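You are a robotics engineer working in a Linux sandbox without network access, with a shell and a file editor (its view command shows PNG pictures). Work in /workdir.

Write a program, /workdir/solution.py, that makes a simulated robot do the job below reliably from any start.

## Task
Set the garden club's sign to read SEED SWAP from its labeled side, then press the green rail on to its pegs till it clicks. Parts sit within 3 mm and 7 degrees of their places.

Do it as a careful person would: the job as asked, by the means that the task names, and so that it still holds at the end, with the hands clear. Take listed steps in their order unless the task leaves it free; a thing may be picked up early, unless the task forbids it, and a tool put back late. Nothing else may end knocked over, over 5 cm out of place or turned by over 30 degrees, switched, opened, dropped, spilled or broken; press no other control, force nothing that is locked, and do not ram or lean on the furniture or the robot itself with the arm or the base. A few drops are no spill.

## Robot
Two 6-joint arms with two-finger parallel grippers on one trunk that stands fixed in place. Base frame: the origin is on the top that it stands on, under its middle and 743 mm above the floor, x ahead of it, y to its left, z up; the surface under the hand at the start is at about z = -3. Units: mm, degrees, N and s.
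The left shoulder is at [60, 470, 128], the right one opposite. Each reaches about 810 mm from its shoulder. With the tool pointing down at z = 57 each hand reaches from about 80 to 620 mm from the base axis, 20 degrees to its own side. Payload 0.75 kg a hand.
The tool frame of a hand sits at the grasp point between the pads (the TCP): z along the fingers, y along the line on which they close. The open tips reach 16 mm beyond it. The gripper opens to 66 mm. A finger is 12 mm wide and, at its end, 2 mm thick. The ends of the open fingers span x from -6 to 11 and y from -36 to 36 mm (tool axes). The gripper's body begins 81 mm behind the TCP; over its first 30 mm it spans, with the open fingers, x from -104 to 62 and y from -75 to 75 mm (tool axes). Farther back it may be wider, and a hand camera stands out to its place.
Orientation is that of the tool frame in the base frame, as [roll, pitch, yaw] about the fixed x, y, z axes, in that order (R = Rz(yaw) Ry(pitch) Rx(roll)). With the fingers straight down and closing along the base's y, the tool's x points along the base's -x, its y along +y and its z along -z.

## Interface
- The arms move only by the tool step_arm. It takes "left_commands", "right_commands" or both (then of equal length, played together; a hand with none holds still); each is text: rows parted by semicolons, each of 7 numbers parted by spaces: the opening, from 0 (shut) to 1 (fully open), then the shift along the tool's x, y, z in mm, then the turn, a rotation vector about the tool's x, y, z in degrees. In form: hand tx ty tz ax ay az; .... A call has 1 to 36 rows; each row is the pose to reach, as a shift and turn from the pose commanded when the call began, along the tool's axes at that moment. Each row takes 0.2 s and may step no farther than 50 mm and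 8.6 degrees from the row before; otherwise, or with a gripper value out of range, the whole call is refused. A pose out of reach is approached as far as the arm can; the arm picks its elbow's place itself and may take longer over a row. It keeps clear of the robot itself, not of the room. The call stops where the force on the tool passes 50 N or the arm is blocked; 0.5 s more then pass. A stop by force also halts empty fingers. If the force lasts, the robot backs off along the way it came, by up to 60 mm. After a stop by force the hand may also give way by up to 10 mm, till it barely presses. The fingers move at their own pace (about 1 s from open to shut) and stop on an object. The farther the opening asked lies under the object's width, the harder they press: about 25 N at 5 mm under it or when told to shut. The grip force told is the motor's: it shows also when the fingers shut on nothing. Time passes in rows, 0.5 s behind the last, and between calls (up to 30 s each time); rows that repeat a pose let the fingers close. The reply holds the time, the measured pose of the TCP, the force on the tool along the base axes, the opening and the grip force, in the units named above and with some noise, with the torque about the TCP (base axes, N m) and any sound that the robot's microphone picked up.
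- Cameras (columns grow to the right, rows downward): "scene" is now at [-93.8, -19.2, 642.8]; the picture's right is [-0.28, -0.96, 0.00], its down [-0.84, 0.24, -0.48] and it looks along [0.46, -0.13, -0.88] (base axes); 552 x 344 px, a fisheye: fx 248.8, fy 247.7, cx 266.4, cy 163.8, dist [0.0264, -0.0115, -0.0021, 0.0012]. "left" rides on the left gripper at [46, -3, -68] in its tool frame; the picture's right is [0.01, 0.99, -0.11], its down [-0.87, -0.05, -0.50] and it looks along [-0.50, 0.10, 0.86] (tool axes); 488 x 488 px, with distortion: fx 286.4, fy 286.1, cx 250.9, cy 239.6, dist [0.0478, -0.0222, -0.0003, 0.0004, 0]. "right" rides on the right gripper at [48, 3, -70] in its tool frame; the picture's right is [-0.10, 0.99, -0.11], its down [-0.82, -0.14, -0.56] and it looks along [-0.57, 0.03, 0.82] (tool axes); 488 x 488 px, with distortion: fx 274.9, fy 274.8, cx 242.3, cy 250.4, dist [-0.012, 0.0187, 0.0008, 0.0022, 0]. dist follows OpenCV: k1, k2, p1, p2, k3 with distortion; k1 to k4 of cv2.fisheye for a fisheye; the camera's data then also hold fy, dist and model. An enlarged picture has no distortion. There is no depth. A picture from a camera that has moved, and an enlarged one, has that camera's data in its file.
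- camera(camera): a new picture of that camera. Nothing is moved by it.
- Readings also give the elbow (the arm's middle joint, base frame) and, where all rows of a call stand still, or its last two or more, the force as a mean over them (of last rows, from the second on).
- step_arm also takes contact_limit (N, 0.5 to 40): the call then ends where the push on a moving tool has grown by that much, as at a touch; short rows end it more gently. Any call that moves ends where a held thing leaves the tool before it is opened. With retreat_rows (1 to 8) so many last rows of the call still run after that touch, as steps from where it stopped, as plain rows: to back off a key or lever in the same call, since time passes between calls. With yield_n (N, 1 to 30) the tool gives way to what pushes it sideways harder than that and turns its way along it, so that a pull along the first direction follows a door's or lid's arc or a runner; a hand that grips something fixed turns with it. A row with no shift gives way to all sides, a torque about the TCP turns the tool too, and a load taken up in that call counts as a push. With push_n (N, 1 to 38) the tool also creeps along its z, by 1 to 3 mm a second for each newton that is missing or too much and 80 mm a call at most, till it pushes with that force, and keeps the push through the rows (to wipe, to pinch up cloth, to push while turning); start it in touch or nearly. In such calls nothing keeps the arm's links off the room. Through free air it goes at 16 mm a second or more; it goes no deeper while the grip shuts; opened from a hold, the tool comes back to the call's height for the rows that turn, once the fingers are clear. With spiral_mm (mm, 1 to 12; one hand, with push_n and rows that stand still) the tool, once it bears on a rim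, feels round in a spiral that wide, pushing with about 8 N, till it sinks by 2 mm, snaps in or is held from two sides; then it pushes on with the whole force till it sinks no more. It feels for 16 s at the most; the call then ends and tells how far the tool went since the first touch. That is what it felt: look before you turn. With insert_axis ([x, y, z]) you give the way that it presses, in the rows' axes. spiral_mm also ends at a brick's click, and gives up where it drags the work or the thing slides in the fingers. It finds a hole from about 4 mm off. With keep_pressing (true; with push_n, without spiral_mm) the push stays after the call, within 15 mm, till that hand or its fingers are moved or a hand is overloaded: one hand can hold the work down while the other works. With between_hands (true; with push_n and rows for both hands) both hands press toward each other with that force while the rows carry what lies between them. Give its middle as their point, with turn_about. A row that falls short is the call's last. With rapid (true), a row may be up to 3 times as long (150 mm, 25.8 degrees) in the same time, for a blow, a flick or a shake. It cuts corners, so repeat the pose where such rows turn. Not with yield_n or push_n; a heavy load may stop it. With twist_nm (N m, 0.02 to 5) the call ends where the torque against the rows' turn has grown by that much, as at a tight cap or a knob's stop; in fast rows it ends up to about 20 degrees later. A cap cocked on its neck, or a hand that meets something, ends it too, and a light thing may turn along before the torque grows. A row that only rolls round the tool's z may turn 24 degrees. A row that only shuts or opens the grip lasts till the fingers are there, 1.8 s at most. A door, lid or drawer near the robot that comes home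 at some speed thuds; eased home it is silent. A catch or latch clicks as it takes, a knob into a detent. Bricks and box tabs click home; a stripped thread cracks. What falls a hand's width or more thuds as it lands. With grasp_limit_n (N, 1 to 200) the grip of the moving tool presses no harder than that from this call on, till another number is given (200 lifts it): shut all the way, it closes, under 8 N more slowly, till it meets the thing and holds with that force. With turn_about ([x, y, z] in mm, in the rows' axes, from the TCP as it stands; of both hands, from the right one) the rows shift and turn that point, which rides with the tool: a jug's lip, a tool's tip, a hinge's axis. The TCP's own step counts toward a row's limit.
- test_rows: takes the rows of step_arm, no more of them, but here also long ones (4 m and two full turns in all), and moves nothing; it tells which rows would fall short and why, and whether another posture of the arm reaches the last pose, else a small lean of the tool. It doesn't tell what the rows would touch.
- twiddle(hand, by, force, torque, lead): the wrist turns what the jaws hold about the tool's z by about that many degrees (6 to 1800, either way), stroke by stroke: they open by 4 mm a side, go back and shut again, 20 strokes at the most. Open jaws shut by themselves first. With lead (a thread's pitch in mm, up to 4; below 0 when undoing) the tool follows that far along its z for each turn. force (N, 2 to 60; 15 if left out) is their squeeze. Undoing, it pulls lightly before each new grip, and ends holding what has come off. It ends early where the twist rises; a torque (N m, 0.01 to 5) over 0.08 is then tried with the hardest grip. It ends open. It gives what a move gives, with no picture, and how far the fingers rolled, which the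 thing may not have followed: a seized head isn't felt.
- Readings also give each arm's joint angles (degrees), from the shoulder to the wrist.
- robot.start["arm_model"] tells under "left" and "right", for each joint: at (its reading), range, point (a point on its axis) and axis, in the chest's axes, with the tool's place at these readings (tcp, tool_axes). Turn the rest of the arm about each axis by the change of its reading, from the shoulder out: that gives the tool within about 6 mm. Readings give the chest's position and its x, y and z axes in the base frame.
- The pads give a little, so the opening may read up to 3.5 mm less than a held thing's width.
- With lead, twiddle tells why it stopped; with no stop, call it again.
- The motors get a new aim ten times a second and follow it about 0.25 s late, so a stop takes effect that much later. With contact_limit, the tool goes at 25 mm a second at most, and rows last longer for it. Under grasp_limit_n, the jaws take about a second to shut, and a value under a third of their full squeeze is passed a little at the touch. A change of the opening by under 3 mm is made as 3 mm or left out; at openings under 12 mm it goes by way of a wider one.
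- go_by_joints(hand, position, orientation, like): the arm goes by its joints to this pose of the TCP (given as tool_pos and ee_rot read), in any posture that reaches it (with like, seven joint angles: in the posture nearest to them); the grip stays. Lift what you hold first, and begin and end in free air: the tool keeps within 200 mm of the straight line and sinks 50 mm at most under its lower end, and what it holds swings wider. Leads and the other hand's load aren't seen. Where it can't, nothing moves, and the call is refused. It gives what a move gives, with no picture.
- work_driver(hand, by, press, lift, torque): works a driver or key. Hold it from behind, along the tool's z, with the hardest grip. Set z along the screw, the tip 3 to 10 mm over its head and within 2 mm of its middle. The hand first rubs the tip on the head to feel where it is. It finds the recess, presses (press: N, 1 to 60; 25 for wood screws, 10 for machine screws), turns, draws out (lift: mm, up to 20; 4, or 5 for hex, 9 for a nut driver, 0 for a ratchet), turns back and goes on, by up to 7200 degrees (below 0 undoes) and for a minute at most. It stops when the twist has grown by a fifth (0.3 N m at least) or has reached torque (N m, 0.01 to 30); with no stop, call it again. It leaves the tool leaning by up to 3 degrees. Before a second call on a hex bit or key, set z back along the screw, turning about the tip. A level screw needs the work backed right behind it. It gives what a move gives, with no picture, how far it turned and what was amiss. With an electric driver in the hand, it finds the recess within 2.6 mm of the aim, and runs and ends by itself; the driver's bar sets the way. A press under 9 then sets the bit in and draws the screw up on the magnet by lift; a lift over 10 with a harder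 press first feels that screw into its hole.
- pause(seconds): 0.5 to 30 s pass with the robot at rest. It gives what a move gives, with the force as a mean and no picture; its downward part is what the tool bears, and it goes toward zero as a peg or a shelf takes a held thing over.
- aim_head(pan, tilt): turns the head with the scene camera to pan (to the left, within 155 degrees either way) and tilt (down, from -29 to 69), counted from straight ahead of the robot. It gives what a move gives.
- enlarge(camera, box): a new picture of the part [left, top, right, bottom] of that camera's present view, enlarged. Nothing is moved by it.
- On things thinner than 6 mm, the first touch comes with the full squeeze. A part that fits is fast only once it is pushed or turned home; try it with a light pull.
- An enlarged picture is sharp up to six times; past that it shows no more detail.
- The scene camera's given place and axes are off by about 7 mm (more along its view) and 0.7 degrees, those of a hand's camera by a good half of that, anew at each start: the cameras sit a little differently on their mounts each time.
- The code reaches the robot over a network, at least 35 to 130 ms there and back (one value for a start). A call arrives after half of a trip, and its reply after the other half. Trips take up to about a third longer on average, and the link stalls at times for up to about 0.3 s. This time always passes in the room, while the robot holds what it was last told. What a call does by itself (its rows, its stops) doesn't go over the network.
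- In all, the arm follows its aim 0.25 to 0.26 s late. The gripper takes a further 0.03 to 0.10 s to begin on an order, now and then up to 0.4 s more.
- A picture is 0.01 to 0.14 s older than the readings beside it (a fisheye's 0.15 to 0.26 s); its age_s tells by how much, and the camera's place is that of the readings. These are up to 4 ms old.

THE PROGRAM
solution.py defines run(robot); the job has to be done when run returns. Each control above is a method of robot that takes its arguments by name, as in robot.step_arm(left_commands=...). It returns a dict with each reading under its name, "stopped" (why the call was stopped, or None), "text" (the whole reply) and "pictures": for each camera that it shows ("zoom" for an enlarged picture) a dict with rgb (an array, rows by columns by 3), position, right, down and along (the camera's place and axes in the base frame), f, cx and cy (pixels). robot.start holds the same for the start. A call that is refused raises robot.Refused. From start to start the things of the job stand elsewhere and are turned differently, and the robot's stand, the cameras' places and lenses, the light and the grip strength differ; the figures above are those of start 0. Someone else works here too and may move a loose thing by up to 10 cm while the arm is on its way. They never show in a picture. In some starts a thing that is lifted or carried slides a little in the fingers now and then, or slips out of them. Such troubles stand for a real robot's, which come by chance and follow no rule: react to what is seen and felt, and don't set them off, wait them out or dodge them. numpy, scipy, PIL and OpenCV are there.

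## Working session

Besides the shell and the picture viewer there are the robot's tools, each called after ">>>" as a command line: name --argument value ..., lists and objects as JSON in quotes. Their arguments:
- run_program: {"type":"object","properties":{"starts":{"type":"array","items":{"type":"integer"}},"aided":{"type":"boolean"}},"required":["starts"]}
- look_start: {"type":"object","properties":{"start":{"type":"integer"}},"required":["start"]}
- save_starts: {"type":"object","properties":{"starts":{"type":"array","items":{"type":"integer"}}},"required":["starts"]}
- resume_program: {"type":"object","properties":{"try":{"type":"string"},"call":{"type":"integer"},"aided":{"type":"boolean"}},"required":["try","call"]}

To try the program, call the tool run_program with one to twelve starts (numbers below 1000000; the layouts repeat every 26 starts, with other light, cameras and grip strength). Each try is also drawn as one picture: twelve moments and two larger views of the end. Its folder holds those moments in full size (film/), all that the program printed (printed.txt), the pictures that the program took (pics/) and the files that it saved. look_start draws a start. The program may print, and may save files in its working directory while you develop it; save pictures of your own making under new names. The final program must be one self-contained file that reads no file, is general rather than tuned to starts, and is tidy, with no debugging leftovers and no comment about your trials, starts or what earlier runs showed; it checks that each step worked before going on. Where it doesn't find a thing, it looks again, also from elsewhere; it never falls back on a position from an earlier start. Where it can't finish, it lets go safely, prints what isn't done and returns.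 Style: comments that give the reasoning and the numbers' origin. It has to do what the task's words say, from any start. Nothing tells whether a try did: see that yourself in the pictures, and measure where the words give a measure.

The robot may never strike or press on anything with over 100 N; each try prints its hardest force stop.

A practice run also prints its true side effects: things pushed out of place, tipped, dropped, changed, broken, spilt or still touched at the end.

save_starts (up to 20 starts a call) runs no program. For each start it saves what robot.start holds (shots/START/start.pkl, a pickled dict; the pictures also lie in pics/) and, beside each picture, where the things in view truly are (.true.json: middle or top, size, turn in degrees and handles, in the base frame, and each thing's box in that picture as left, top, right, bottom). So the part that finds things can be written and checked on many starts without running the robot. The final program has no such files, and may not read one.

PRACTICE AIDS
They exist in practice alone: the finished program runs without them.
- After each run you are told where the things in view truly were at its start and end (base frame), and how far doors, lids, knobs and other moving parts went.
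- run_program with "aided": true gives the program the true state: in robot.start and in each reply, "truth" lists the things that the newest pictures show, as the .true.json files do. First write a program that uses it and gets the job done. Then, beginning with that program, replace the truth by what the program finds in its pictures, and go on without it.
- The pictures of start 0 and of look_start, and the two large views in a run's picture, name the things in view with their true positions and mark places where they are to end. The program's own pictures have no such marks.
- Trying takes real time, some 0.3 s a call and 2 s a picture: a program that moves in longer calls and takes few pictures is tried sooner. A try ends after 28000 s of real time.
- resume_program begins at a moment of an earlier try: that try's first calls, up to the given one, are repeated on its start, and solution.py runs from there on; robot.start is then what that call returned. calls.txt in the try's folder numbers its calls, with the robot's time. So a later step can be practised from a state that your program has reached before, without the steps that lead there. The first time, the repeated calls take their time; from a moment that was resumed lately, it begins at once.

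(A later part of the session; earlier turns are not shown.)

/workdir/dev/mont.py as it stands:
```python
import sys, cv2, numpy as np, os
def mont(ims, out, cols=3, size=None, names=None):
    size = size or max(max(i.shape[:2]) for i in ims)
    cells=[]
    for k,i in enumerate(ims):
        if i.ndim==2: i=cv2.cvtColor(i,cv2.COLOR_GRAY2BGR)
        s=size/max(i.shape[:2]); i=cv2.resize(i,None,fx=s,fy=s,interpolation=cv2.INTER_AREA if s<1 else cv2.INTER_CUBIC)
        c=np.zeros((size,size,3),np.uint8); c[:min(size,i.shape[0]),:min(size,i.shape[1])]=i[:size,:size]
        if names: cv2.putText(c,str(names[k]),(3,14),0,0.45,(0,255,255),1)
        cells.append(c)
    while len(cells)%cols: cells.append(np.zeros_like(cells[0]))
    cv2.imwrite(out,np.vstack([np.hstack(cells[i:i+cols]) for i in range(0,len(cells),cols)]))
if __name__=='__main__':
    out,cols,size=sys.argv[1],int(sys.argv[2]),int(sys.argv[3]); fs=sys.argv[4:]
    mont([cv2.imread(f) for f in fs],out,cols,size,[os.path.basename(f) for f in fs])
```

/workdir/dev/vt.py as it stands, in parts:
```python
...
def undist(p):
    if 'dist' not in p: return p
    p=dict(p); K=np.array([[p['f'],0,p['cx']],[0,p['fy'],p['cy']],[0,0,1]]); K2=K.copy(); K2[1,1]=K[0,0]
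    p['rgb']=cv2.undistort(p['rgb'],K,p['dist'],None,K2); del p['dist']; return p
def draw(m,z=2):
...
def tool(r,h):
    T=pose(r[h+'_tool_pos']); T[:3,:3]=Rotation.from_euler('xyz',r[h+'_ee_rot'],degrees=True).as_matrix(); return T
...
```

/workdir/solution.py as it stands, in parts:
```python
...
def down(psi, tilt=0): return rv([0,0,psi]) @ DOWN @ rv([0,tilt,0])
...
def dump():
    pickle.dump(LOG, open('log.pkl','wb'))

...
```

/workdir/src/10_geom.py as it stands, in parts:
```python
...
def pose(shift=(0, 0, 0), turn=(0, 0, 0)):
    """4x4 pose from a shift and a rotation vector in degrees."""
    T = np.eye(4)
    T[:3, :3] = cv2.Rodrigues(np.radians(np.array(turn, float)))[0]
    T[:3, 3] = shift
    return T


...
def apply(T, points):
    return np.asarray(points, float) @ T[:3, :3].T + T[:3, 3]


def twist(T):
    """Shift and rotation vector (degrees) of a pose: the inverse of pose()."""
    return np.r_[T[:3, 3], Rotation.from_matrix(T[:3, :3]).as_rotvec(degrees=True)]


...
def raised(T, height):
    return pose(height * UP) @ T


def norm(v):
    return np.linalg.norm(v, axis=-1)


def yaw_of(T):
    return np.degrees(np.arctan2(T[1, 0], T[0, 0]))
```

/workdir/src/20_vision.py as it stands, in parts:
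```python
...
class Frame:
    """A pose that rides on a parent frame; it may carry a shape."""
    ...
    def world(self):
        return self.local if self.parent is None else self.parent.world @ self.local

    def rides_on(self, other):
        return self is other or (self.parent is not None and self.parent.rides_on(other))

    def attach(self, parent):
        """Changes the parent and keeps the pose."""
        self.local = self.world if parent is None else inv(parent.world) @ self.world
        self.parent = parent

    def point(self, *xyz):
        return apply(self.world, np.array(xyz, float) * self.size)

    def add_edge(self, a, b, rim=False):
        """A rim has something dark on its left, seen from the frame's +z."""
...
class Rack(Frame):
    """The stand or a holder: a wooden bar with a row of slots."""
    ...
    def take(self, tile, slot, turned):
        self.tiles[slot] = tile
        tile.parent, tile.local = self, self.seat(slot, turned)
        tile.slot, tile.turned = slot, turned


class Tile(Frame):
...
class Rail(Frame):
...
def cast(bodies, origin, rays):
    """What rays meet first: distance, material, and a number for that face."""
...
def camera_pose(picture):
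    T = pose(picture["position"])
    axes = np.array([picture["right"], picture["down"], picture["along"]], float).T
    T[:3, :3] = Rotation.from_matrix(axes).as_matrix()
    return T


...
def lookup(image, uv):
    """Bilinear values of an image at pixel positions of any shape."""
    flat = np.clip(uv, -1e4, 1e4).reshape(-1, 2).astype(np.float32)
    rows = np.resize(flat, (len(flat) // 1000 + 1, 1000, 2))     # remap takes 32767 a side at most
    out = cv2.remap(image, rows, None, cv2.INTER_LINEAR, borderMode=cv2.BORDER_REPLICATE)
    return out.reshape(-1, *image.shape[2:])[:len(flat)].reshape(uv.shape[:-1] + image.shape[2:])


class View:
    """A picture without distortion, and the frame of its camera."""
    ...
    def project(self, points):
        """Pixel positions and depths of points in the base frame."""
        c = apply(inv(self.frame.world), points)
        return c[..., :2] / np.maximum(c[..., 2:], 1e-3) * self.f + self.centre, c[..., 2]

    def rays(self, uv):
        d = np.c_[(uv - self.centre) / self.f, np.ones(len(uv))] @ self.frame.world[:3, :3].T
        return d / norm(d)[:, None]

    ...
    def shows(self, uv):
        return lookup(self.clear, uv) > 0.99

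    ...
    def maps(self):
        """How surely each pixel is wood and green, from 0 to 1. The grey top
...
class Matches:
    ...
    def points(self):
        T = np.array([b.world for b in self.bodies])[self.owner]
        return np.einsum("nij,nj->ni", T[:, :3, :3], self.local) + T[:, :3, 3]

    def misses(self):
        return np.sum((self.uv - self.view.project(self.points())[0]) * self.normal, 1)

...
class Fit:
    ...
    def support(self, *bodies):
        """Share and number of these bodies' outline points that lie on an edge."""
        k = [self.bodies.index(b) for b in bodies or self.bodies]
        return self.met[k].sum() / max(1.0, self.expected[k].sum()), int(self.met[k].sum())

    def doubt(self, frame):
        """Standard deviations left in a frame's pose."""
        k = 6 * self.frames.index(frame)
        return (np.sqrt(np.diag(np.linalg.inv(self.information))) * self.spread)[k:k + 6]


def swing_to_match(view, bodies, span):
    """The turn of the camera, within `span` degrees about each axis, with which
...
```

View /workdir/tmp/a.png

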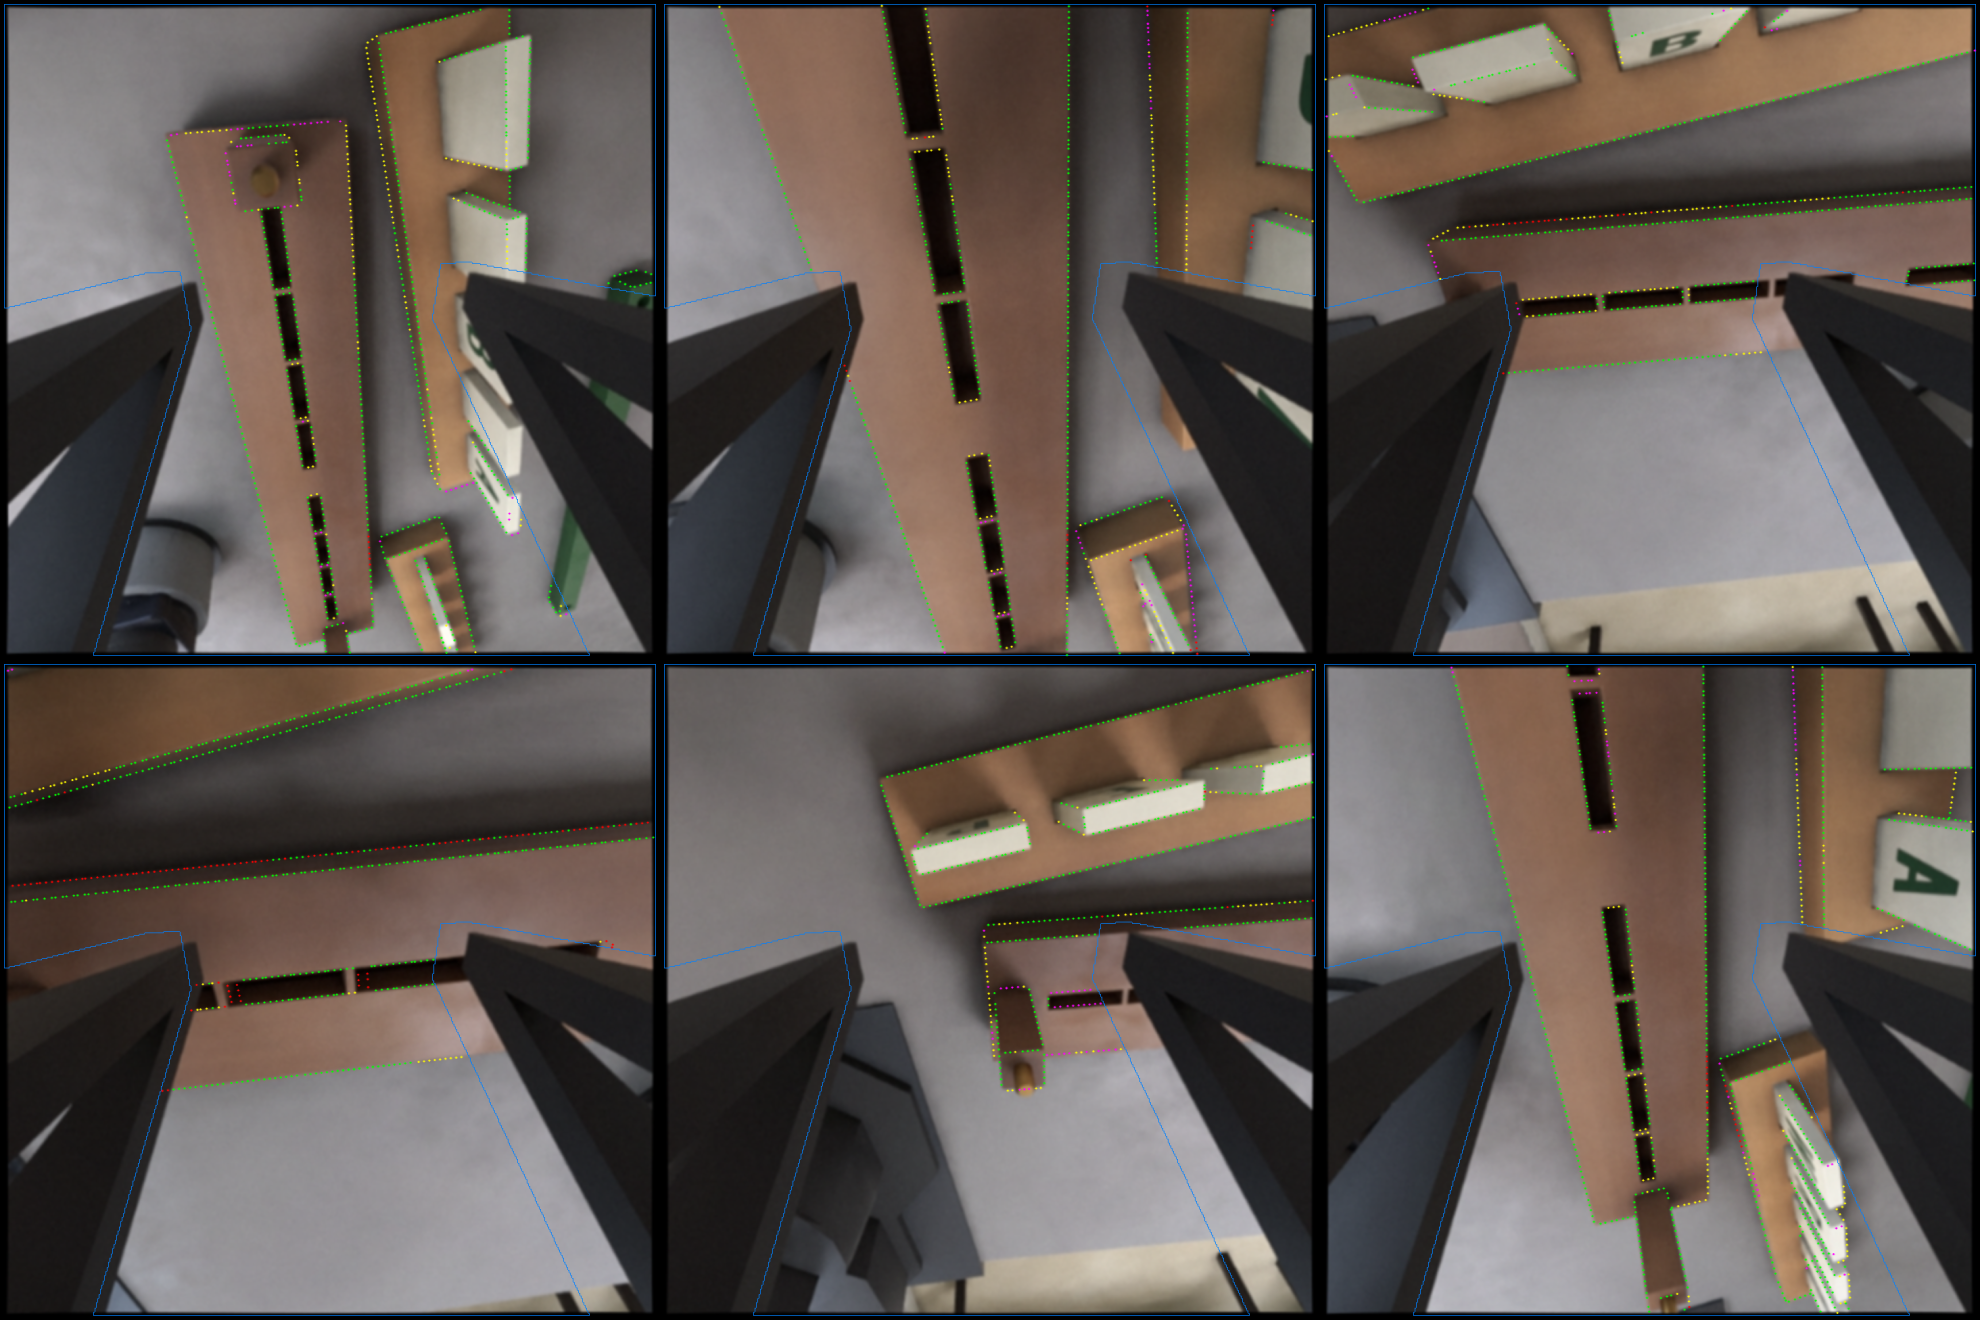

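```bash
cd /workdir/dev && cat > t2.py <<'EOF'
from vt import *
from scipy.optimize import least_squares
def fingers(g,hand):
    F=Frame(parent=hand)
    P=np.array([[g[0],0,-20],[g[1],0,g[2]],[g[3],0,g[4]],[g[5],2,16],[g[6],g[7],-20]])
    for sg in(-1,1):
        Q=P.copy();Q[:,1]=(Q[:,1]+33)*sg
        for a,b in((0,1),(1,2),(3,4)):
            F.add_edge(*(Q[[a,b]][::-sg]),rim=True)
    return F,P
g=np.array([-6.5,-.5,16,9,16,9,16,14.])
D=[]
for s in range(16):
    st=pickle.load(open(f'../shots/{s}/start.pkl','rb'))
    for h in('left','right'):
        D.append((undist(st['pictures'][h]),inv(tool(st,h))@camera_pose(st['pictures'][h])))
for it in range(3):
    obs=[];ims=[]
    for p,m in D:
        cam=Frame(m.copy()); v=View(p,cam); B,_=fingers(g,None)
        F=Fit([v],[B],{cam:[3,3,3,.3,.3,.3]},(28,14,6,3))
        M=F.matches[0]; ids=np.searchsorted(np.unique(B.edges[:,6]),M.edge); ok=M.found&(abs(M.misses())<2)
        obs.append((m,(M.uv[ok]-v.centre)/v.f,ids[ok],twist(inv(m)@cam.local)))
        if it==2: print(twist(inv(m)@cam.local),cam.local[:3,3],'%.2f %d'%F.support(),F.doubt(cam)[:3],np.std(M.misses()[ok]).round(2)); ims.append(draw(M))
    def res(x):
        _,P=fingers(x[:8],None) if 0 else (0,np.array([[x[0],0,-20],[x[1],0,x[2]],[x[3],0,x[4]],[x[5],2,16],[x[6],x[7],-20]]))
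        E=[]
        for sg in(-1,1):
            Q=P.copy();Q[:,1]=(Q[:,1]+33)*sg
            E+=[Q[[a,b]] for a,b in((0,1),(1,2),(3,4))]
        E=np.array(E); out=[[x[3]-9]]
        for k,(m,uv,ids,_) in enumerate(obs):
            d=x[8+6*k:14+6*k]; c=apply(inv(m@pose(d[:3],d[3:])),E); n=np.cross(c[:,0],c[:,1]); n/=norm(n[:,:2])[:,None]
            out+=[290*(np.sum(n[ids,:2]*uv,1)+n[ids,2]),d/[2.5,2.5,2.5,.25,.25,.25]]
        return np.concatenate(out)
    r=least_squares(res,np.r_[g,np.concatenate([o[3] for o in obs])],max_nfev=8); g=r.x[:8]; print(g, r.x[8:].reshape(-1,6).std(0))
mont(ims[:12],'../tmp/a.png',4,400)
EOF
python3 t2.py
```

```text
[-7.26 -0.92 17.54  9.   17.57  9.13 17.29 14.54] [2.38 2.38 4.42 0.24 0.32 0.24]
[-7.31 -1.04 17.38  9.   17.31  9.21 17.89 13.25] [2.41 2.32 4.44 0.3  0.43 0.28]
[-3.71  1.2  -1.81 -0.32 -0.67  0.02] [ 46.32  -7.34 -68.82] 1.00 115 [0.36 0.21 0.18] 0.3
[ 0.09 -2.23  2.42 -0.05  0.31  0.54] [ 48.45   4.09 -67.22] 0.95 104 [0.35 0.24 0.17] 0.14
[ 2.21 -0.74 -0.35 -0.26 -0.44 -0.08] [ 47.47  -5.49 -67.77] 1.00 108 [0.34 0.23 0.16] 0.21
[-2.46 -1.93  2.64 -0.34 -0.39 -0.48] [ 47.74  -2.25 -65.95] 0.92 103 [0.36 0.23 0.18] 0.26
[ 0.15 -0.69  0.19  0.23  0.23 -0.04] [ 53.72  -0.65 -70.52] 1.00 105 [0.39 0.26 0.18] 0.15
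[-0.12 -3.21 -0.84  0.08  0.19  0.04] [ 50.75   1.66 -69.96] 1.00 120 [0.33 0.21 0.15] 0.09
[ 3.14 -0.36 -1.3  -0.03  0.03 -0.06] [ 49.97  -1.49 -68.08] 1.00 109 [0.36 0.23 0.17] 0.06
[-3.03  3.68 -2.39  0.31  0.12  0.58] [ 50.55   5.77 -72.07] 1.00 95 [0.41 0.27 0.22] 0.23
[ 1.26 -3.41  4.72 -0.13  0.44 -0.09] [ 48.26   2.47 -61.89] 0.98 120 [0.3  0.2  0.13] 0.22
[-1.13 -1.82 -6.03  0.51  0.15  0.1 ] [ 60.46   8.25 -74.65] 0.98 94 [0.5  0.34 0.28] 0.56
[-1.38  0.12 -2.1   0.32 -0.22 -0.04] [ 54.25  -2.78 -71.41] 0.98 112 [0.37 0.25 0.16] 0.2
[-0.93 -2.72  5.48  0.18  0.69 -0.22] [ 48.86   8.28 -62.3 ] 0.96 107 [0.38 0.25 0.19] 0.49
[6.89 1.29 4.25 0.17 0.44 0.32] [ 52.39   1.57 -68.16] 0.97 110 [0.34 0.25 0.15] 0.13
[-1.55 -2.24  4.41  0.28  0.22  0.38] [ 50.9    2.37 -65.06] 0.97 114 [0.32 0.22 0.14] 0.15
[ 0.85  2.57 -4.96 -0.25 -0.2   0.18] [ 48.02  -3.33 -72.91] 0.95 107 [0.34 0.24 0.16] 0.12
[-2.54 -2.59  5.42 -0.16  0.37  0.53] [ 48.08   3.62 -64.12] 0.90 105 [0.33 0.22 0.15] 0.26
[ 0.28 -3.2   3.26  0.05 -0.79  0.01] [ 45.61  -8.05 -60.48] 1.00 121 [0.29 0.22 0.13] 0.42
[ 0.88 -2.96  2.05  0.16  0.65  0.45] [ 49.11   8.46 -67.32] 1.00 117 [0.34 0.22 0.16] 0.3
[ 0.03  3.96 -7.63 -0.28 -0.43 -0.58] [ 48.53  -8.81 -75.11] 1.00 100 [0.42 0.27 0.25] 0.46
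[ 2.   -2.63  9.01 -0.17 -0.28  0.  ] [ 46.88   0.44 -61.05] 1.00 123 [0.27 0.22 0.12] 0.28
[ 2.76  2.64 -0.47  0.32  0.4   0.06] [ 53.04   1.05 -70.66] 1.00 118 [0.36 0.22 0.15] 0.19
[ 1.17  2.82  1.79  0.01 -0.07 -0.09] [ 49.74   0.46 -73.33] 1.00 99 [0.39 0.26 0.19] 0.18
[ 3.46 -0.71 -2.79  0.43  0.03 -0.23] [ 59.3   -0.64 -72.81] 0.96 104 [0.43 0.29 0.2 ] 0.25
[ 0.4   1.26  0.77 -0.4   0.26  0.09] [ 46.53   2.93 -70.  ] 0.93 109 [0.32 0.25 0.14] 0.2
[ 3.93 -1.36  9.07  0.1  -0.68  0.32] [ 49.04  -6.72 -62.63] 1.00 115 [0.3  0.24 0.14] 0.26
[-2.79 -4.72 -2.95  0.64  0.02  0.09] [ 60.81   1.72 -72.11] 1.00 112 [0.43 0.29 0.17] 0.33
[ 0.19  2.5   2.26 -0.16  0.22  0.19] [ 50.42   1.64 -66.55] 0.93 106 [0.35 0.22 0.15] 0.19
[ 1.32  1.98  5.16 -0.19 -0.25 -0.22] [ 45.29  -1.06 -64.09] 0.52 57 [0.39 0.37 0.25] 0.68
[ 1.66 -0.71  0.31  0.05 -0.68 -0.29] [ 48.26  -7.79 -68.5 ] 1.00 107 [0.38 0.26 0.2 ] 0.44
[ -4.77   0.69 -11.71  -0.03   0.14   0.03] [ 52.66   5.38 -76.44] 0.98 97 [0.42 0.27 0.21] 0.25
[ 0.38 -0.66 -0.69  0.15  0.48  0.01] [ 48.32   0.23 -69.85] 1.00 119 [0.3  0.23 0.13] 0.14
[-0.11  2.29  3.38 -0.54  0.75 -0.11] [ 46.27   8.24 -66.19] 0.97 116 [0.34 0.22 0.17] 0.47
[-7.33 -1.06 17.42  9.   17.27  9.25 18.13 12.65] [2.41 2.31 4.47 0.31 0.44 0.28]
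```

View /workdir/tmp/a.png

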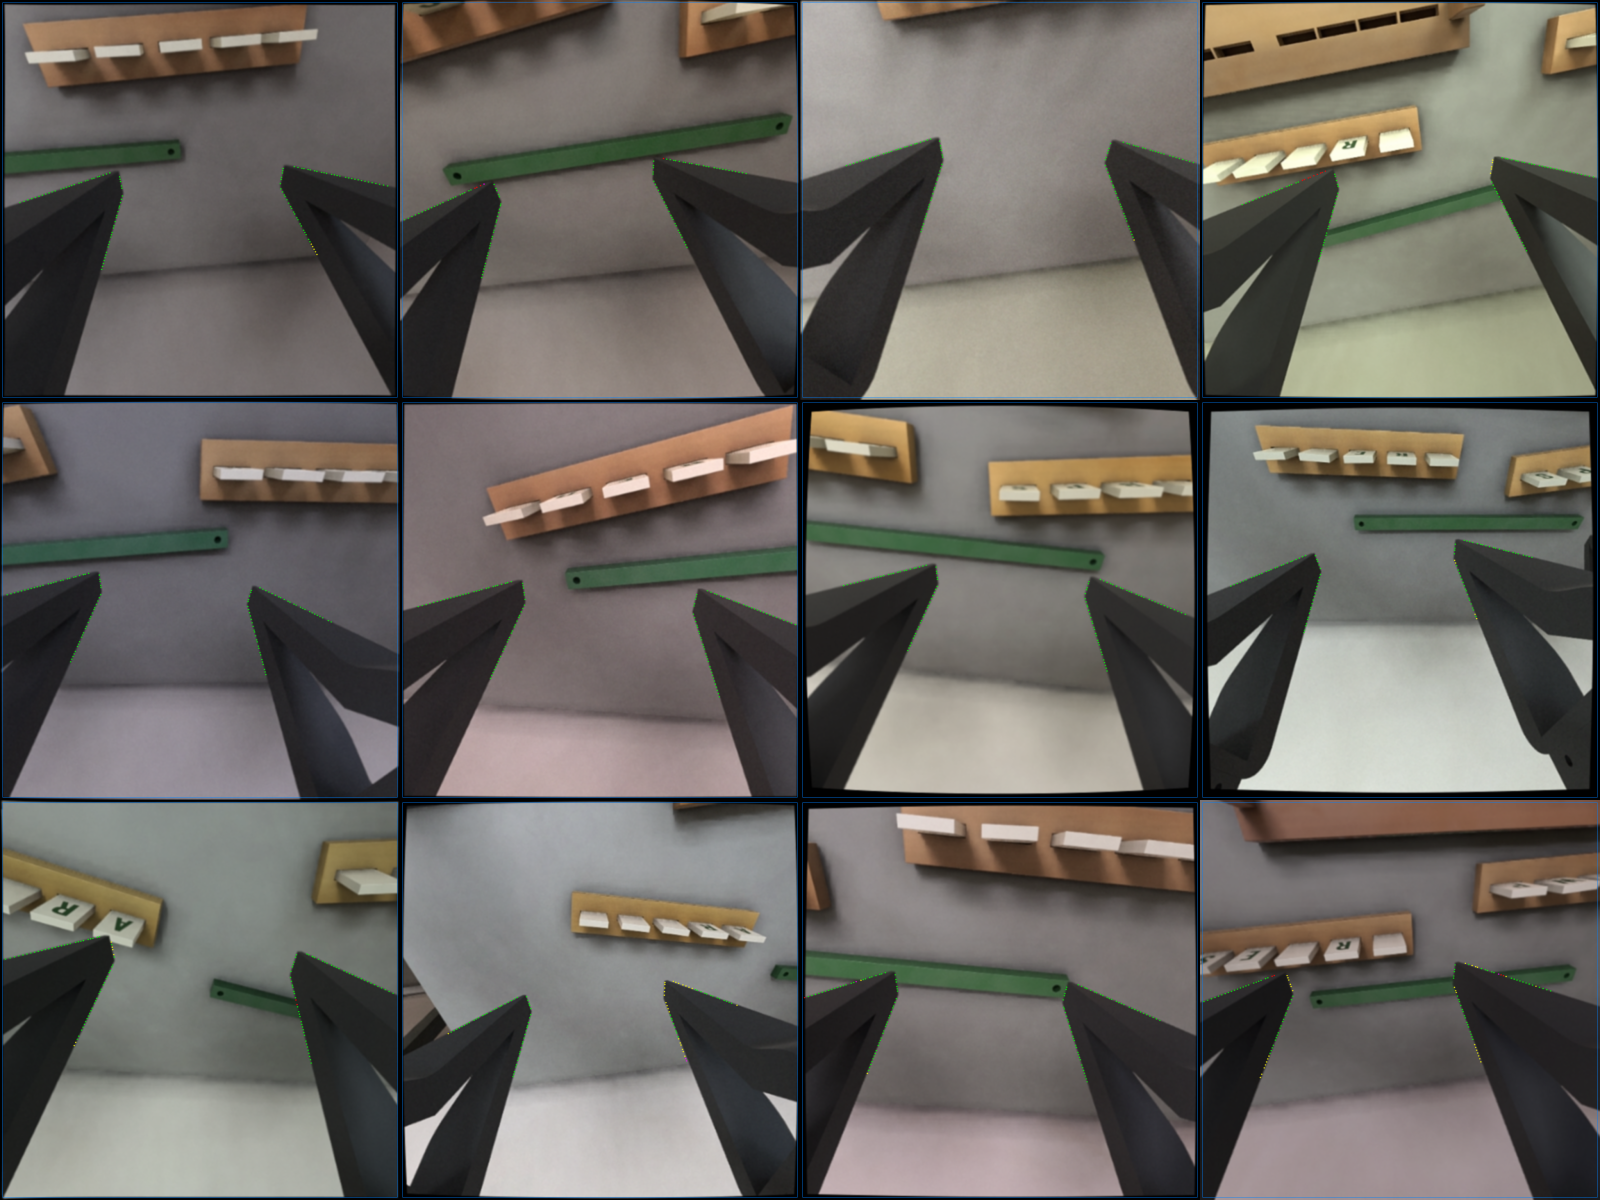

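```bash
cd /workdir/src && cat > 30_world.py <<'EOF'
# ------------------------------------------- the table, by the scene camera
class Trouble(Exception):
    """A step did not work; the message says which."""


TOP_Z = -3.0     # the model's table top. Hands find their true height over it in their own pictures.
AREA = ((40, 640), (-580, 580))     # the top in front of the robot, in x and y


def enlarged(robot, name, lens, points, margin):
    """An undistorted picture round points given in the camera's frame."""
    radius = norm(points[:, :2]) + 1e-9
    angle = np.minimum(np.arctan2(radius, points[:, 2]), 1.4)
    reach = angle if lens.get("model") == "fisheye" else np.tan(angle)
    uv = points[:, :2] * (reach / radius)[:, None] * lens["f"] + [lens["cx"], lens["cy"]]
    size = np.array(lens["rgb"].shape[1::-1])
    low = np.clip(uv.min(0) - margin, 0, size - 60)
    high = np.clip(uv.max(0) + margin, low + 60, size)
    return robot.enlarge(camera=name, box=[int(v) for v in (*low, *high)])["pictures"]["zoom"]


def corners(*bodies):
    return np.array([body.point(*np.where(corner, high, low))
                     for body in bodies for low, high, _ in body.boxes for corner in np.ndindex(2, 2, 2)])


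def sliding(mm, degrees):
    """The freedom of a thing that stays flat on what it stands on."""
    return [mm, mm, 0, 0, 0, degrees]


class World:
    """Where the stand, the holders, the tiles and the rail are."""

    def __init__(self, robot):
        self.robot = robot
        self.lens = robot.start["pictures"]["scene"]
        self.eye = Frame()
        self.stand, self.holders, self.rail = Rack(True), [Rack(False), Rack(False)], Rail()
        self.racks = [self.stand] + self.holders
        self.tiles = []
        for holder in self.holders:
            for slot in range(len(holder.slots)):
                self.tiles.append(Tile(1.0))
                holder.take(self.tiles[-1], slot, False)
        self.bodies = self.racks + [self.rail] + self.tiles

    @property
    def scale(self):
        return self.stand.size

    def family(self, body):
        return [b for b in self.bodies if b.rides_on(body)]

    def picture(self, points, margin=8):
        return enlarged(self.robot, "scene", self.lens, apply(inv(self.eye.world), points), margin)

    def overview(self):
        (near, far), (right, left) = AREA
        middle = (near + far) / 2
        return View(self.picture(np.array([[near, 0, 0], [far, 0, 0], [middle, right, 0], [middle, left, 0]]), 0), self.eye)

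    def close_view(self, body):
        return View(self.picture(corners(*self.family(body))), self.eye)

    def find_bar(self, view, body, known):
        """Puts a body where a bar of its colour and size shows best, apart from
        the known bodies. Returns how well it shows (0 to 1) and its length."""
        cell = 4.0
        xs, ys = (np.arange(low, high, cell) for low, high in AREA)
        grid = np.stack(np.meshgrid(xs, ys, [TOP_Z + body.dims[2] / 2], indexing="ij"), -1)[:, :, 0]
        uv = view.project(grid)[0]
        taken = cast(known, view.eye, view.rays(uv.reshape(-1, 2)))[1].reshape(grid.shape[:2]) != TABLE
        plan = (lookup(view.maps()[body is self.rail], uv) * view.shows(uv) * ~taken).astype(np.float32)
        length, width = body.dims[0] * body.size, body.dims[1] * body.size + 8     # a side face shows too
        span = np.arange(-62, 63) * cell
        best = (-np.inf,)
        for yaw in np.radians(np.arange(-180, 0, 2)):
            along = np.abs(span[:, None] * np.cos(yaw) + span * np.sin(yaw)) - length / 2
            across = np.abs(span * np.cos(yaw) - span[:, None] * np.sin(yaw)) - width / 2
            outside = np.maximum(along, across)
            kernel = ((outside <= 0) - 0.5 * ((outside > 0) & (outside < 12))) / np.sum(outside <= 0)
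            score = cv2.filter2D(plan, -1, kernel.astype(np.float32), borderType=cv2.BORDER_CONSTANT)
            best = max(best, (score.max(), yaw, score.argmax()))
        found = pose([*grid.reshape(-1, 3)[best[2], :2], TOP_Z], (0, 0, np.degrees(best[1])))
        # Both ends look alike: keep the way round that is nearer the last known one.
        if found[:3, 0] @ body.world[:3, 0] < 0:
            found = found @ pose(turn=(0, 0, 180))
        body.parent, body.local = None, found
        spots = apply(inv(found), grid[plan > 0.5])
        spots = spots[(np.abs(spots[:, 1]) < width / 2) & (np.abs(spots[:, 0]) < 0.6 * length), 0]
        if len(spots) < 20:
            return 0.0, length
        ends = np.percentile(spots, [2, 98])
        if body is self.rail and np.ptp(ends) > 0.8 * length:
            body.local = found @ pose([ends.mean(), 0, 0])
        return best[0], np.ptp(ends) / 0.96

    def rescale(self, factor):
        """Enlarges all parts alike, each about its own place."""
        for body in self.bodies:
            body.size *= factor
            if body.parent is not None:
                body.local[:3, 3] *= factor

    def fit_with_camera(self, views, spread, reaches):
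        """Fits all parts together with the camera's tilt and distance. A picture
        can't tell a nearer camera from larger parts, so the camera's given
        place is kept and the difference goes into the parts' scale."""
        place = self.eye.world[:3, 3]
        rig = Frame(pose([250, 0, TOP_Z]))
        self.eye.attach(rig)
        free = {rig: [0, 0, 20, 0.5, 0.5, 0]}
        free.update({body: sliding(spread, spread / 3) for body in self.racks + [self.rail]})
        fit = Fit(views, self.bodies, free, reaches)
        self.eye.attach(None)
        seen_from = self.eye.local[:3, 3].copy()
        factor = (place[2] - TOP_Z) / (seen_from[2] - TOP_Z)
        self.rescale(factor)
        for frame in self.racks + [self.rail, self.eye]:
            frame.local[:3, 3] = place + (frame.local[:3, 3] - seen_from) * factor
        return fit

    def survey(self):
        """Finds all parts. The hands have to be out of the way."""
        for pan, tilt in ((0, 60), (10, 54), (-10, 66)):
            self.robot.aim_head(pan=pan, tilt=tilt)
            self.eye.local = camera_pose(self.robot.camera(camera="scene")["pictures"]["scene"])
            view = self.overview()
            known = []
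            for body in [self.rail] + self.racks:
                body.local = pose(turn=(0, 0, -90))      # its -y side towards the robot
                _, length = self.find_bar(view, body, known)
                if body is self.rail:
                    self.rescale(np.clip(length / RAIL[0], 0.9, 1.1) / self.scale)
                known += self.family(body)
            self.fit_with_camera([view], 10, (10, 6, 4, 3))
            views = [self.close_view(body) for body in self.racks + [self.rail]]
            fit = self.fit_with_camera(views, 4, (10, 6, 3, 3))
            if all(fit.support(*self.family(body))[0] > 0.6 for body in self.racks + [self.rail]):
                return views
        raise Trouble("the stand, the two holders and the rail were not all found")


EOF
cat > 40_arm.py <<'EOF'
# ------------------------------------------------------------------ the arms
OPEN = 66.0
JOINTS = [0, 1, 3, 4, 5, 6]      # the third of the seven readings is a dummy
# Outline of an open finger as its own camera sees it, in the tool frame with y
# counted from the pad: rear edge, tip and front edge.
FINGER_EDGES = (((-7.3, 0, -20), (-1.1, 0, 17.4)), ((-1.1, 0, 17.4), (9, 0, 17.3)), ((9.3, 2, 16), (18.1, 12.7, -20)))
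# Two hulls, a little too large, round the blade and the root of a finger.
FINGER_HULLS = (((-2.5, -1, 18.5), (10, -1, 18.5), (10, 3, 18.5), (-15, -1, -55), (25, -1, -45), (25, 23, -45), (-15, 23, -55)),
                ((31, -1, -47), (31, 45, -47), (-15, -1, -47), (-15, 45, -47), (31, -1, -62), (31, 45, -62), (-15, -1, -66)))
PAD = np.array([4.0, 0.0, 0.0])      # middle of the pads in the tool frame
TIP = PAD + [0, 0, 17]


def pointing_down(yaw, lean=0.0):
    """The tool's turn with the fingers down and its camera on the side that
    `yaw` points to. With a lean the fingers slant away from the camera."""
    return pose(turn=(0, 0, yaw)) @ pose(turn=(180, 0, 0)) @ pose(turn=(0, -lean, 0))


class Arm:
    """One arm. Poses given to it are true ones, in the World's frame."""

    def __init__(self, robot, name):
        self.robot, self.name = robot, name
        self.side = 1 if name == "left" else -1
        start = robot.start
        model = start["arm_model"][name]
        chest = pose(start["chest position"])
        chest[:3, :3] = np.array(start["chest axes"]).T
        self.model_angles = np.array(model["at"])[JOINTS]
        self.limits = np.array(model["range"])[JOINTS]
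        self.pivots = apply(chest, np.array(model["point"])[JOINTS])
        self.axes = np.array(model["axis"])[JOINTS] @ chest[:3, :3].T
        self.axes /= norm(self.axes)[:, None]
        self.model_tool = pose(apply(chest, model["tcp"]))
        self.model_tool[:3, :3] = Rotation.from_matrix(chest[:3, :3] @ np.array(model["tool_axes"]).T).as_matrix()

        self.reply = start
        self.angles = self.model_angles.copy()      # where the motors are
        self.aim = self.angles.copy()               # where they were last sent
        self.bend = np.zeros(6)                     # true angles less the motors', from the last picture
        # Friction stops each joint short of its aim by these angles, going up
        # and going down. They are learnt anew in every free move.
        self.lag = np.array([[0.14, 0.7, 0.5, 0.3, 0.25, 0.17]] * 2)
        self.opening = OPEN
        self.lens = start["pictures"][name]
        self.hand = Frame(self.forward(self.angles)[0])
        self.eye = Frame(inv(self.hand.local) @ camera_pose(self.lens), self.hand)

    @property
    def pose(self):
        return self.hand.local

    @property
    def width(self):
        return self.reply[self.name + "_gripper_width"]

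    def forward(self, angles):
        """The tool's pose, and its shift and turn per degree of each joint."""
        T, axes, pivots = np.eye(4), [], []
        for axis, pivot, angle in zip(self.axes, self.pivots, angles - self.model_angles):
            axes.append(T[:3, :3] @ axis)
            pivots.append(apply(T, pivot))
            turn = pose(turn=axis * angle)
            turn[:3, 3] = pivot - turn[:3, :3] @ pivot
            T = T @ turn
        T = T @ self.model_tool
        return T, np.hstack([np.radians(np.cross(axes, T[:3, 3] - pivots)), axes]).T

    def solve(self, goal, seed=None):
        """Joint angles for a pose, or None if it is out of reach."""
        if seed is None:      # elbow up, the shoulder and the last joint turned roughly right
            def bearing(T):
                return np.degrees(np.arctan2(*(T[:3, 3] - self.pivots[0])[1::-1]))
            swing = bearing(goal) - bearing(self.model_tool)
            roll = self.model_angles[5] + self.side * (yaw_of(goal) - yaw_of(self.model_tool) - swing)
            angles = self.solve(goal, np.array([self.model_angles[0] - self.side * swing, 10, 85, 0, 85, roll]))
            return None if angles is None else (angles + 180) % 360 - 180
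        angles = seed.astype(float)
        for _ in range(30):
            T, J = self.forward(angles)
            error = gap(T, goal)
            if np.abs(error).max() < 0.005:
                return angles
            step = np.linalg.solve(J.T @ J + 1e-4 * np.eye(6), J.T @ error)
            angles = angles + step / max(1.0, np.abs(step).max() / 20)
        return None

    def reaches(self, goal):
        """Whether a pose leaves every joint room for corrections and keeps
        the wrist and the elbow away from their straight positions."""
        angles = self.solve(goal)
        if angles is None:
            return False
        room = np.minimum(angles - self.limits[:, 0], self.limits[:, 1] - angles)
        return bool(np.all(room > [5, 5, 20, 100, 6, 9]) and angles[4] > 20)

    def read(self, reply):
        self.reply = reply
        return np.array(reply[self.name + "_joint angles"])[JOINTS]

    def rows(self, aims):
        """The rows of step_arm for a list of joint aims."""
        origin = inv(self.forward(self.aim)[0])
        rows = [[self.opening / OPEN, *twist(origin @ self.forward(aim)[0])] for aim in aims]
        return "; ".join(" ".join(f"{v:.3f}" for v in row) for row in rows)

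    def follow(self, aims, reply, free):
        """Keeps track of the joints. A joint moves only once its aim is farther
        off than its lag; readings come in steps of 0.1 degree, so they correct
        that reckoning only where it differs by more."""
        before = self.angles
        for aim in aims:
            self.angles = np.clip(self.angles, aim - self.lag[0], aim + self.lag[1])
        self.aim = aims[-1]
        expected, reading = self.angles, self.read(reply)
        self.angles = np.clip(expected, reading - 0.08, reading + 0.08)
        if free:
            for way, sign in enumerate((1, -1)):
                pulled = sign * (self.aim - expected) > self.lag[way] - 1e-6
                self.lag[way] = np.where(pulled, np.clip(sign * (self.aim - self.angles), -0.5, 2.0), self.lag[way])
        self.hand.local = self.forward(self.angles + self.bend)[0]

    def send(self, aims, free=True):
        for first in range(0, len(aims), 36):
            part = aims[first:first + 36]
            reply = self.robot.step_arm(**{self.name + "_commands": self.rows(part)})
            self.follow(part, reply, free and not reply["stopped"])
            if reply["stopped"]:
                self.aim = self.angles.copy()
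                raise Trouble(f"the {self.name} arm was stopped: {reply['stopped']}")

    def leading(self, path):
        """Aims that lead each joint by its lag, so that the joints keep to the path."""
        aims, aim, angles = [], self.aim, self.angles
        for goal in path:
            moves = np.abs(goal - angles) > 0.02
            aim = np.where(moves, goal + np.where(goal > angles, self.lag[0], -self.lag[1]), aim)
            angles = np.where(moves, goal, angles)
            aims.append(aim)
        return aims

    def line(self, goal, step):
        """Motor angles along the straight way to a pose, `step` mm apart at most."""
        way = gap(self.pose, goal)
        count = int(max(norm(way[:3]) / step, norm(way[3:]) / 6)) + 1
        path, angles = [], self.angles + self.bend
        for share in np.arange(1, count + 1) / count:
            T = pose(turn=share * way[3:]) @ self.pose
            T[:3, 3] = self.pose[:3, 3] + share * way[:3]
            angles = self.solve(T, angles)
            if angles is None:
                raise Trouble(f"a place is out of the {self.name} arm's reach")
            path.append(np.clip(angles - self.bend, self.limits[:, 0] + 1, self.limits[:, 1] - 1))
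        return path

    def move(self, goal, step=20.0, free=True):
        aims = self.leading(self.line(goal, step))
        self.send(aims + aims[-1:], free)

    def swing(self, goal):
        """Goes to a pose in free air: the tool along the straight line, its
        turn as the joints take it, so that the wrist goes the way it can."""
        first, last = self.angles + self.bend, self.solve(goal)
        if last is None:
            raise Trouble(f"a place is out of the {self.name} arm's reach")
        start = self.pose[:3, 3]
        turn = abs((last - first)[5] - (last - first)[0]) + np.degrees(norm(goal[:3, 2] - self.pose[:3, 2]))
        count = int(max(norm(goal[:3, 3] - start) / 30, turn / 6.5)) + 1
        path = []
        for share in np.arange(1, count + 1) / count:
            between = first + share * (last - first)
            T = self.forward(between)[0]
            T[:3, 3] = start + share * (goal[:3, 3] - start)
            straight = self.solve(T, between)
            angles = between if straight is None else straight
            path.append(np.clip(angles - self.bend, self.limits[:, 0] + 1, self.limits[:, 1] - 1))
        aims = self.leading(path)
        self.send(aims + aims[-1:])

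    def grip(self, opening):
        rows = 2 + int(abs(min(opening, OPEN) - self.width) / 15)     # the fingers take 1 s for their whole way
        self.opening = opening
        self.send([self.aim] * rows, free=False)

    @property
    def rest(self):
        """In front of its shoulder, where it hides nothing and leaves room for the other arm."""
        return pose([290, 500 * self.side, 260]) @ pointing_down(180)

    def go_to_rest(self):
        """This call takes a pose in the base frame, so afterwards the aim is known exactly."""
        turn = Rotation.from_matrix(self.rest[:3, :3]).as_euler("xyz", degrees=True)
        self.aim = self.solve(self.rest)
        reply = self.robot.go_by_joints(hand=self.name, position=self.rest[:3, 3].tolist(), orientation=turn.tolist(),
                                        like=np.insert(self.aim, 2, 0).tolist())
        self.angles = self.read(reply)
        self.hand.local = self.forward(self.angles + self.bend)[0]

    def picture(self):
        height, width = self.lens["rgb"].shape[:2]
        return self.robot.enlarge(camera=self.name, box=[0, 0, width, height])["pictures"]["zoom"]

    def calibrate(self):
        """Finds where the camera truly sits, from the outline of the open fingers."""
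        fingers = Frame(parent=self.hand)
        for side in (-1, 1):
            for edge in FINGER_EDGES:
                ends = (np.array(edge) + [0, self.width / 2, 0]) * [1, side, 1]
                fingers.add_edge(*ends[::-side], rim=True)
        view, given, results = View(self.picture(), self.eye), self.eye.local, []
        for shift in np.vstack([np.zeros(3), np.diag([4, 4, 7]), -np.diag([4, 4, 7])]):
            self.eye.local = given @ pose(shift)
            fit = Fit([view], [fingers], {self.eye: [4, 4, 6, 0.3, 0.3, 0.3]}, (24, 12, 6, 3))
            results.append((fit.support()[0], self.eye.local))
        share, found = max(results, key=lambda result: result[0])
        self.eye.local = found if share > 0.75 else given
        return share > 0.75

    def view(self, points=None):
        """A picture, enlarged round some points if given, with the fingers masked."""
        picture = self.picture() if points is None else enlarged(
            self.robot, self.name, self.lens, apply(inv(self.eye.world), points), 25)
        view = View(picture, self.eye)
        for side in (-1, 1):
            for hull in FINGER_HULLS:
                uv = view.project(apply(self.pose, (np.array(hull) + [0, self.width / 2, 0]) * [1, side, 1]))[0]
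                cv2.fillConvexPoly(view.clear, cv2.convexHull(np.clip(uv, -2e4, 2e4).astype(np.int32)), 0)
        return view


EOF
cd ../dev && cat > hooks.py <<'EOF'


# ---- development hooks (not part of the final program)
import pickle as _pk, copy as _cp, time as _tm, traceback as _tb
np.set_printoptions(precision=2, suppress=True, linewidth=200)
_LOG = []; _N = [0, 0]; _TR = {}
def _draw(m, z=1.5):
    im=cv2.resize(m.view.rgb[...,::-1].clip(0,255).astype(np.uint8),None,fx=z,fy=z,interpolation=cv2.INTER_CUBIC)
    cs,_=cv2.findContours((cv2.resize(m.view.clear,None,fx=z,fy=z)>0.5).astype(np.uint8),cv2.RETR_LIST,cv2.CHAIN_APPROX_SIMPLE); cv2.drawContours(im,cs,-1,(255,128,0),1)
    uv=m.view.project(m.points())[0]; e=m.misses()
    for p,f,o,x in zip(uv,m.found,m.outline,e):
        if not (o or f): continue
        c=((0,255,0) if abs(x)<0.6 else (0,255,255) if abs(x)<1.5 else (255,0,255)) if f else (0,0,255)
        cv2.circle(im,tuple(int(round(k)) for k in np.clip(((p+.5)*z-.5)*16,-1e6,1e6)),14,c,-1,cv2.LINE_AA,4)
    return im
_view_init = View.__init__
def _vi(self, picture, frame):
    _view_init(self, picture, frame); self.picture = picture; self.call = _N[0]
View.__init__ = _vi
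def _state(f, frames):
    return dict(cls=type(f).__name__, local=f.local.copy(), size=f.size, parent=None if f.parent is None else frames.index(f.parent), stand=getattr(f,'is_stand',None))
_fit_init = Fit.__init__
def _fi(self, views, bodies, free, *a, **k):
    _fit_init(self, views, bodies, free, *a, **k)
    frames = list(bodies)
    for f in list(bodies) + [v.frame for v in views] + list(free):
        while f is not None:
            if f not in frames: frames.append(f)
            f = f.parent
    _LOG.append(('fit', _N[0], dict(frames=[_state(f, frames) for f in frames], n=len(bodies), free={frames.index(f): v for f, v in free.items()},
        views=[(v.call, frames.index(v.frame), np.packbits(v.clear > 0)) for v in views], support=self.support())))
    for m in self.matches: cv2.imwrite(f'fit_{m.view.call:03d}.jpg', _draw(m), [1, 88])
Fit.__init__ = _fi
class _Robot:
    def __init__(s, r): s._r = r; s.start = r.start; s.Refused = r.Refused
    def __getattr__(s, n):
        def call(**k):
            r = getattr(s._r, n)(**k); _N[0] += 1
            keep = dict(r); keep['pictures'] = {c: dict(p, rgb=cv2.imencode('.png', p['rgb'])[1]) for c, p in r.get('pictures', {}).items()}
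            _LOG.append((n, _N[0], k, keep))
            for t in r.get('truth', []): _TR[t['name']] = t
            if r.get('stopped'): print('  [%d] STOPPED' % _N[0], r['stopped'])
            for l in r['text'].split('\n'):
                if n in ('step_arm', 'pause', 'go_by_joints') and not l.startswith(('time', 'left_', 'right_', 'chest', 'head', 'left joints', 'right joints')): print('  [%d] >>' % _N[0], l)
            return r
        return call
def dbg(*a): print('  [%d]' % _N[0], *a)
_run = run
def run(robot):
    _LOG.append(('start', 0, {}, robot.start)); t0 = _tm.process_time()
    try: _run(_Robot(robot))
    except Exception: _tb.print_exc(); print(_tb.format_exc()); raise
    finally:
        _pk.dump(_LOG, open('log.pkl', 'wb')); print('cpu %.0f s' % (_tm.process_time() - t0) + ' ' * 1600 + '.')
EOF
cat > mk.sh <<'EOF'
#!/bin/bash
# mk.sh [experiment.py] : practice build with logging hooks
cd /workdir; cat src/[0-8]*.py ${1:-src/90_run.py} dev/hooks.py > solution.py; [ -f dev/hooks2.py ] && cat dev/hooks2.py >> solution.py; python3 -c "import ast;ast.parse(open('solution.py').read())"
EOF
chmod +x mk.sh; cat > x1.py <<'EOF'
def look(arm, w, anchor, span=0, held=None, zoom=None):
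    views=[arm.view()]+([arm.view(zoom)] if zoom is not None else [])
    T0=arm.pose
    if span: arm.hand.local = arm.eye.world @ pose(turn=swing_to_match(views[0], w.bodies, span)) @ inv(arm.eye.local)
    free={arm.hand:[8,8,8,3,3,3]}
    free.update({b:sliding(2,.5) for b in w.racks+[w.rail] if b is not anchor}); free.update({t:sliding(.3,1.5) for t in w.tiles})
    keep={b:b.local for b in w.bodies}
    fit=Fit(views,w.bodies,free)
    for b in keep: b.local=keep[b]
    arm.bend=arm.solve(arm.pose,arm.angles)-arm.angles
    dbg(arm.name,'look',gap(T0,arm.pose),'%.2f %d'%fit.support(*w.family(anchor)),'bend',arm.bend,'lag',arm.lag.ravel())

def run(robot):
    arms=[Arm(robot,'left'),Arm(robot,'right')]
    for a in arms:
        e=a.eye.local; dbg(a.calibrate(), twist(inv(e)@a.eye.local))
        a.go_to_rest(); dbg(a.aim-a.angles)
    w=World(robot); w.survey()
    dbg('scale',w.scale, _TR['sign stand']['size'][0]/420)
    for b in w.racks+[w.rail]: dbg(b.local[:3,3],yaw_of(b.local))
    for a in arms:
        h=max(w.holders,key=lambda h:h.local[1,3]*a.side)
        for d,z,lean in ((86,200,25),(60,190,20),(30,190,15),(0,190,10)):
            T=pose(h.point(0,d,z))@pointing_down(yaw_of(h.local)+90,lean)
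            if a.reaches(T): break
        dbg('far',d)
        a.swing(T); look(a,w,h,8,zoom=corners(*h.tiles))
        for body,x,zs in ((h,56,(170,105)),(w.stand,75,(170,90))):
            yaw=yaw_of(body.local)+(180 if a.side>0 else 0)
            a.swing(pose(body.point(-x*a.side,0,zs[0]))@pointing_down(yaw,10)); look(a,w,body,6)
            a.opening=30
            T=pose(body.point(-x*a.side,0,zs[1]))@pointing_down(yaw,10)
            a.move(T); look(a,w,body); dbg('off',gap(T,a.pose))
            a.move(T); look(a,w,body,zoom=np.array([body.point(-x*a.side+d,0,26) for d in (-60,60)])); dbg('off',gap(T,a.pose))
            a.opening=66
            a.move(raised(T,80))
        a.swing(a.rest)
EOF
./mk.sh dev/x1.py
```

```text
(no output)
```

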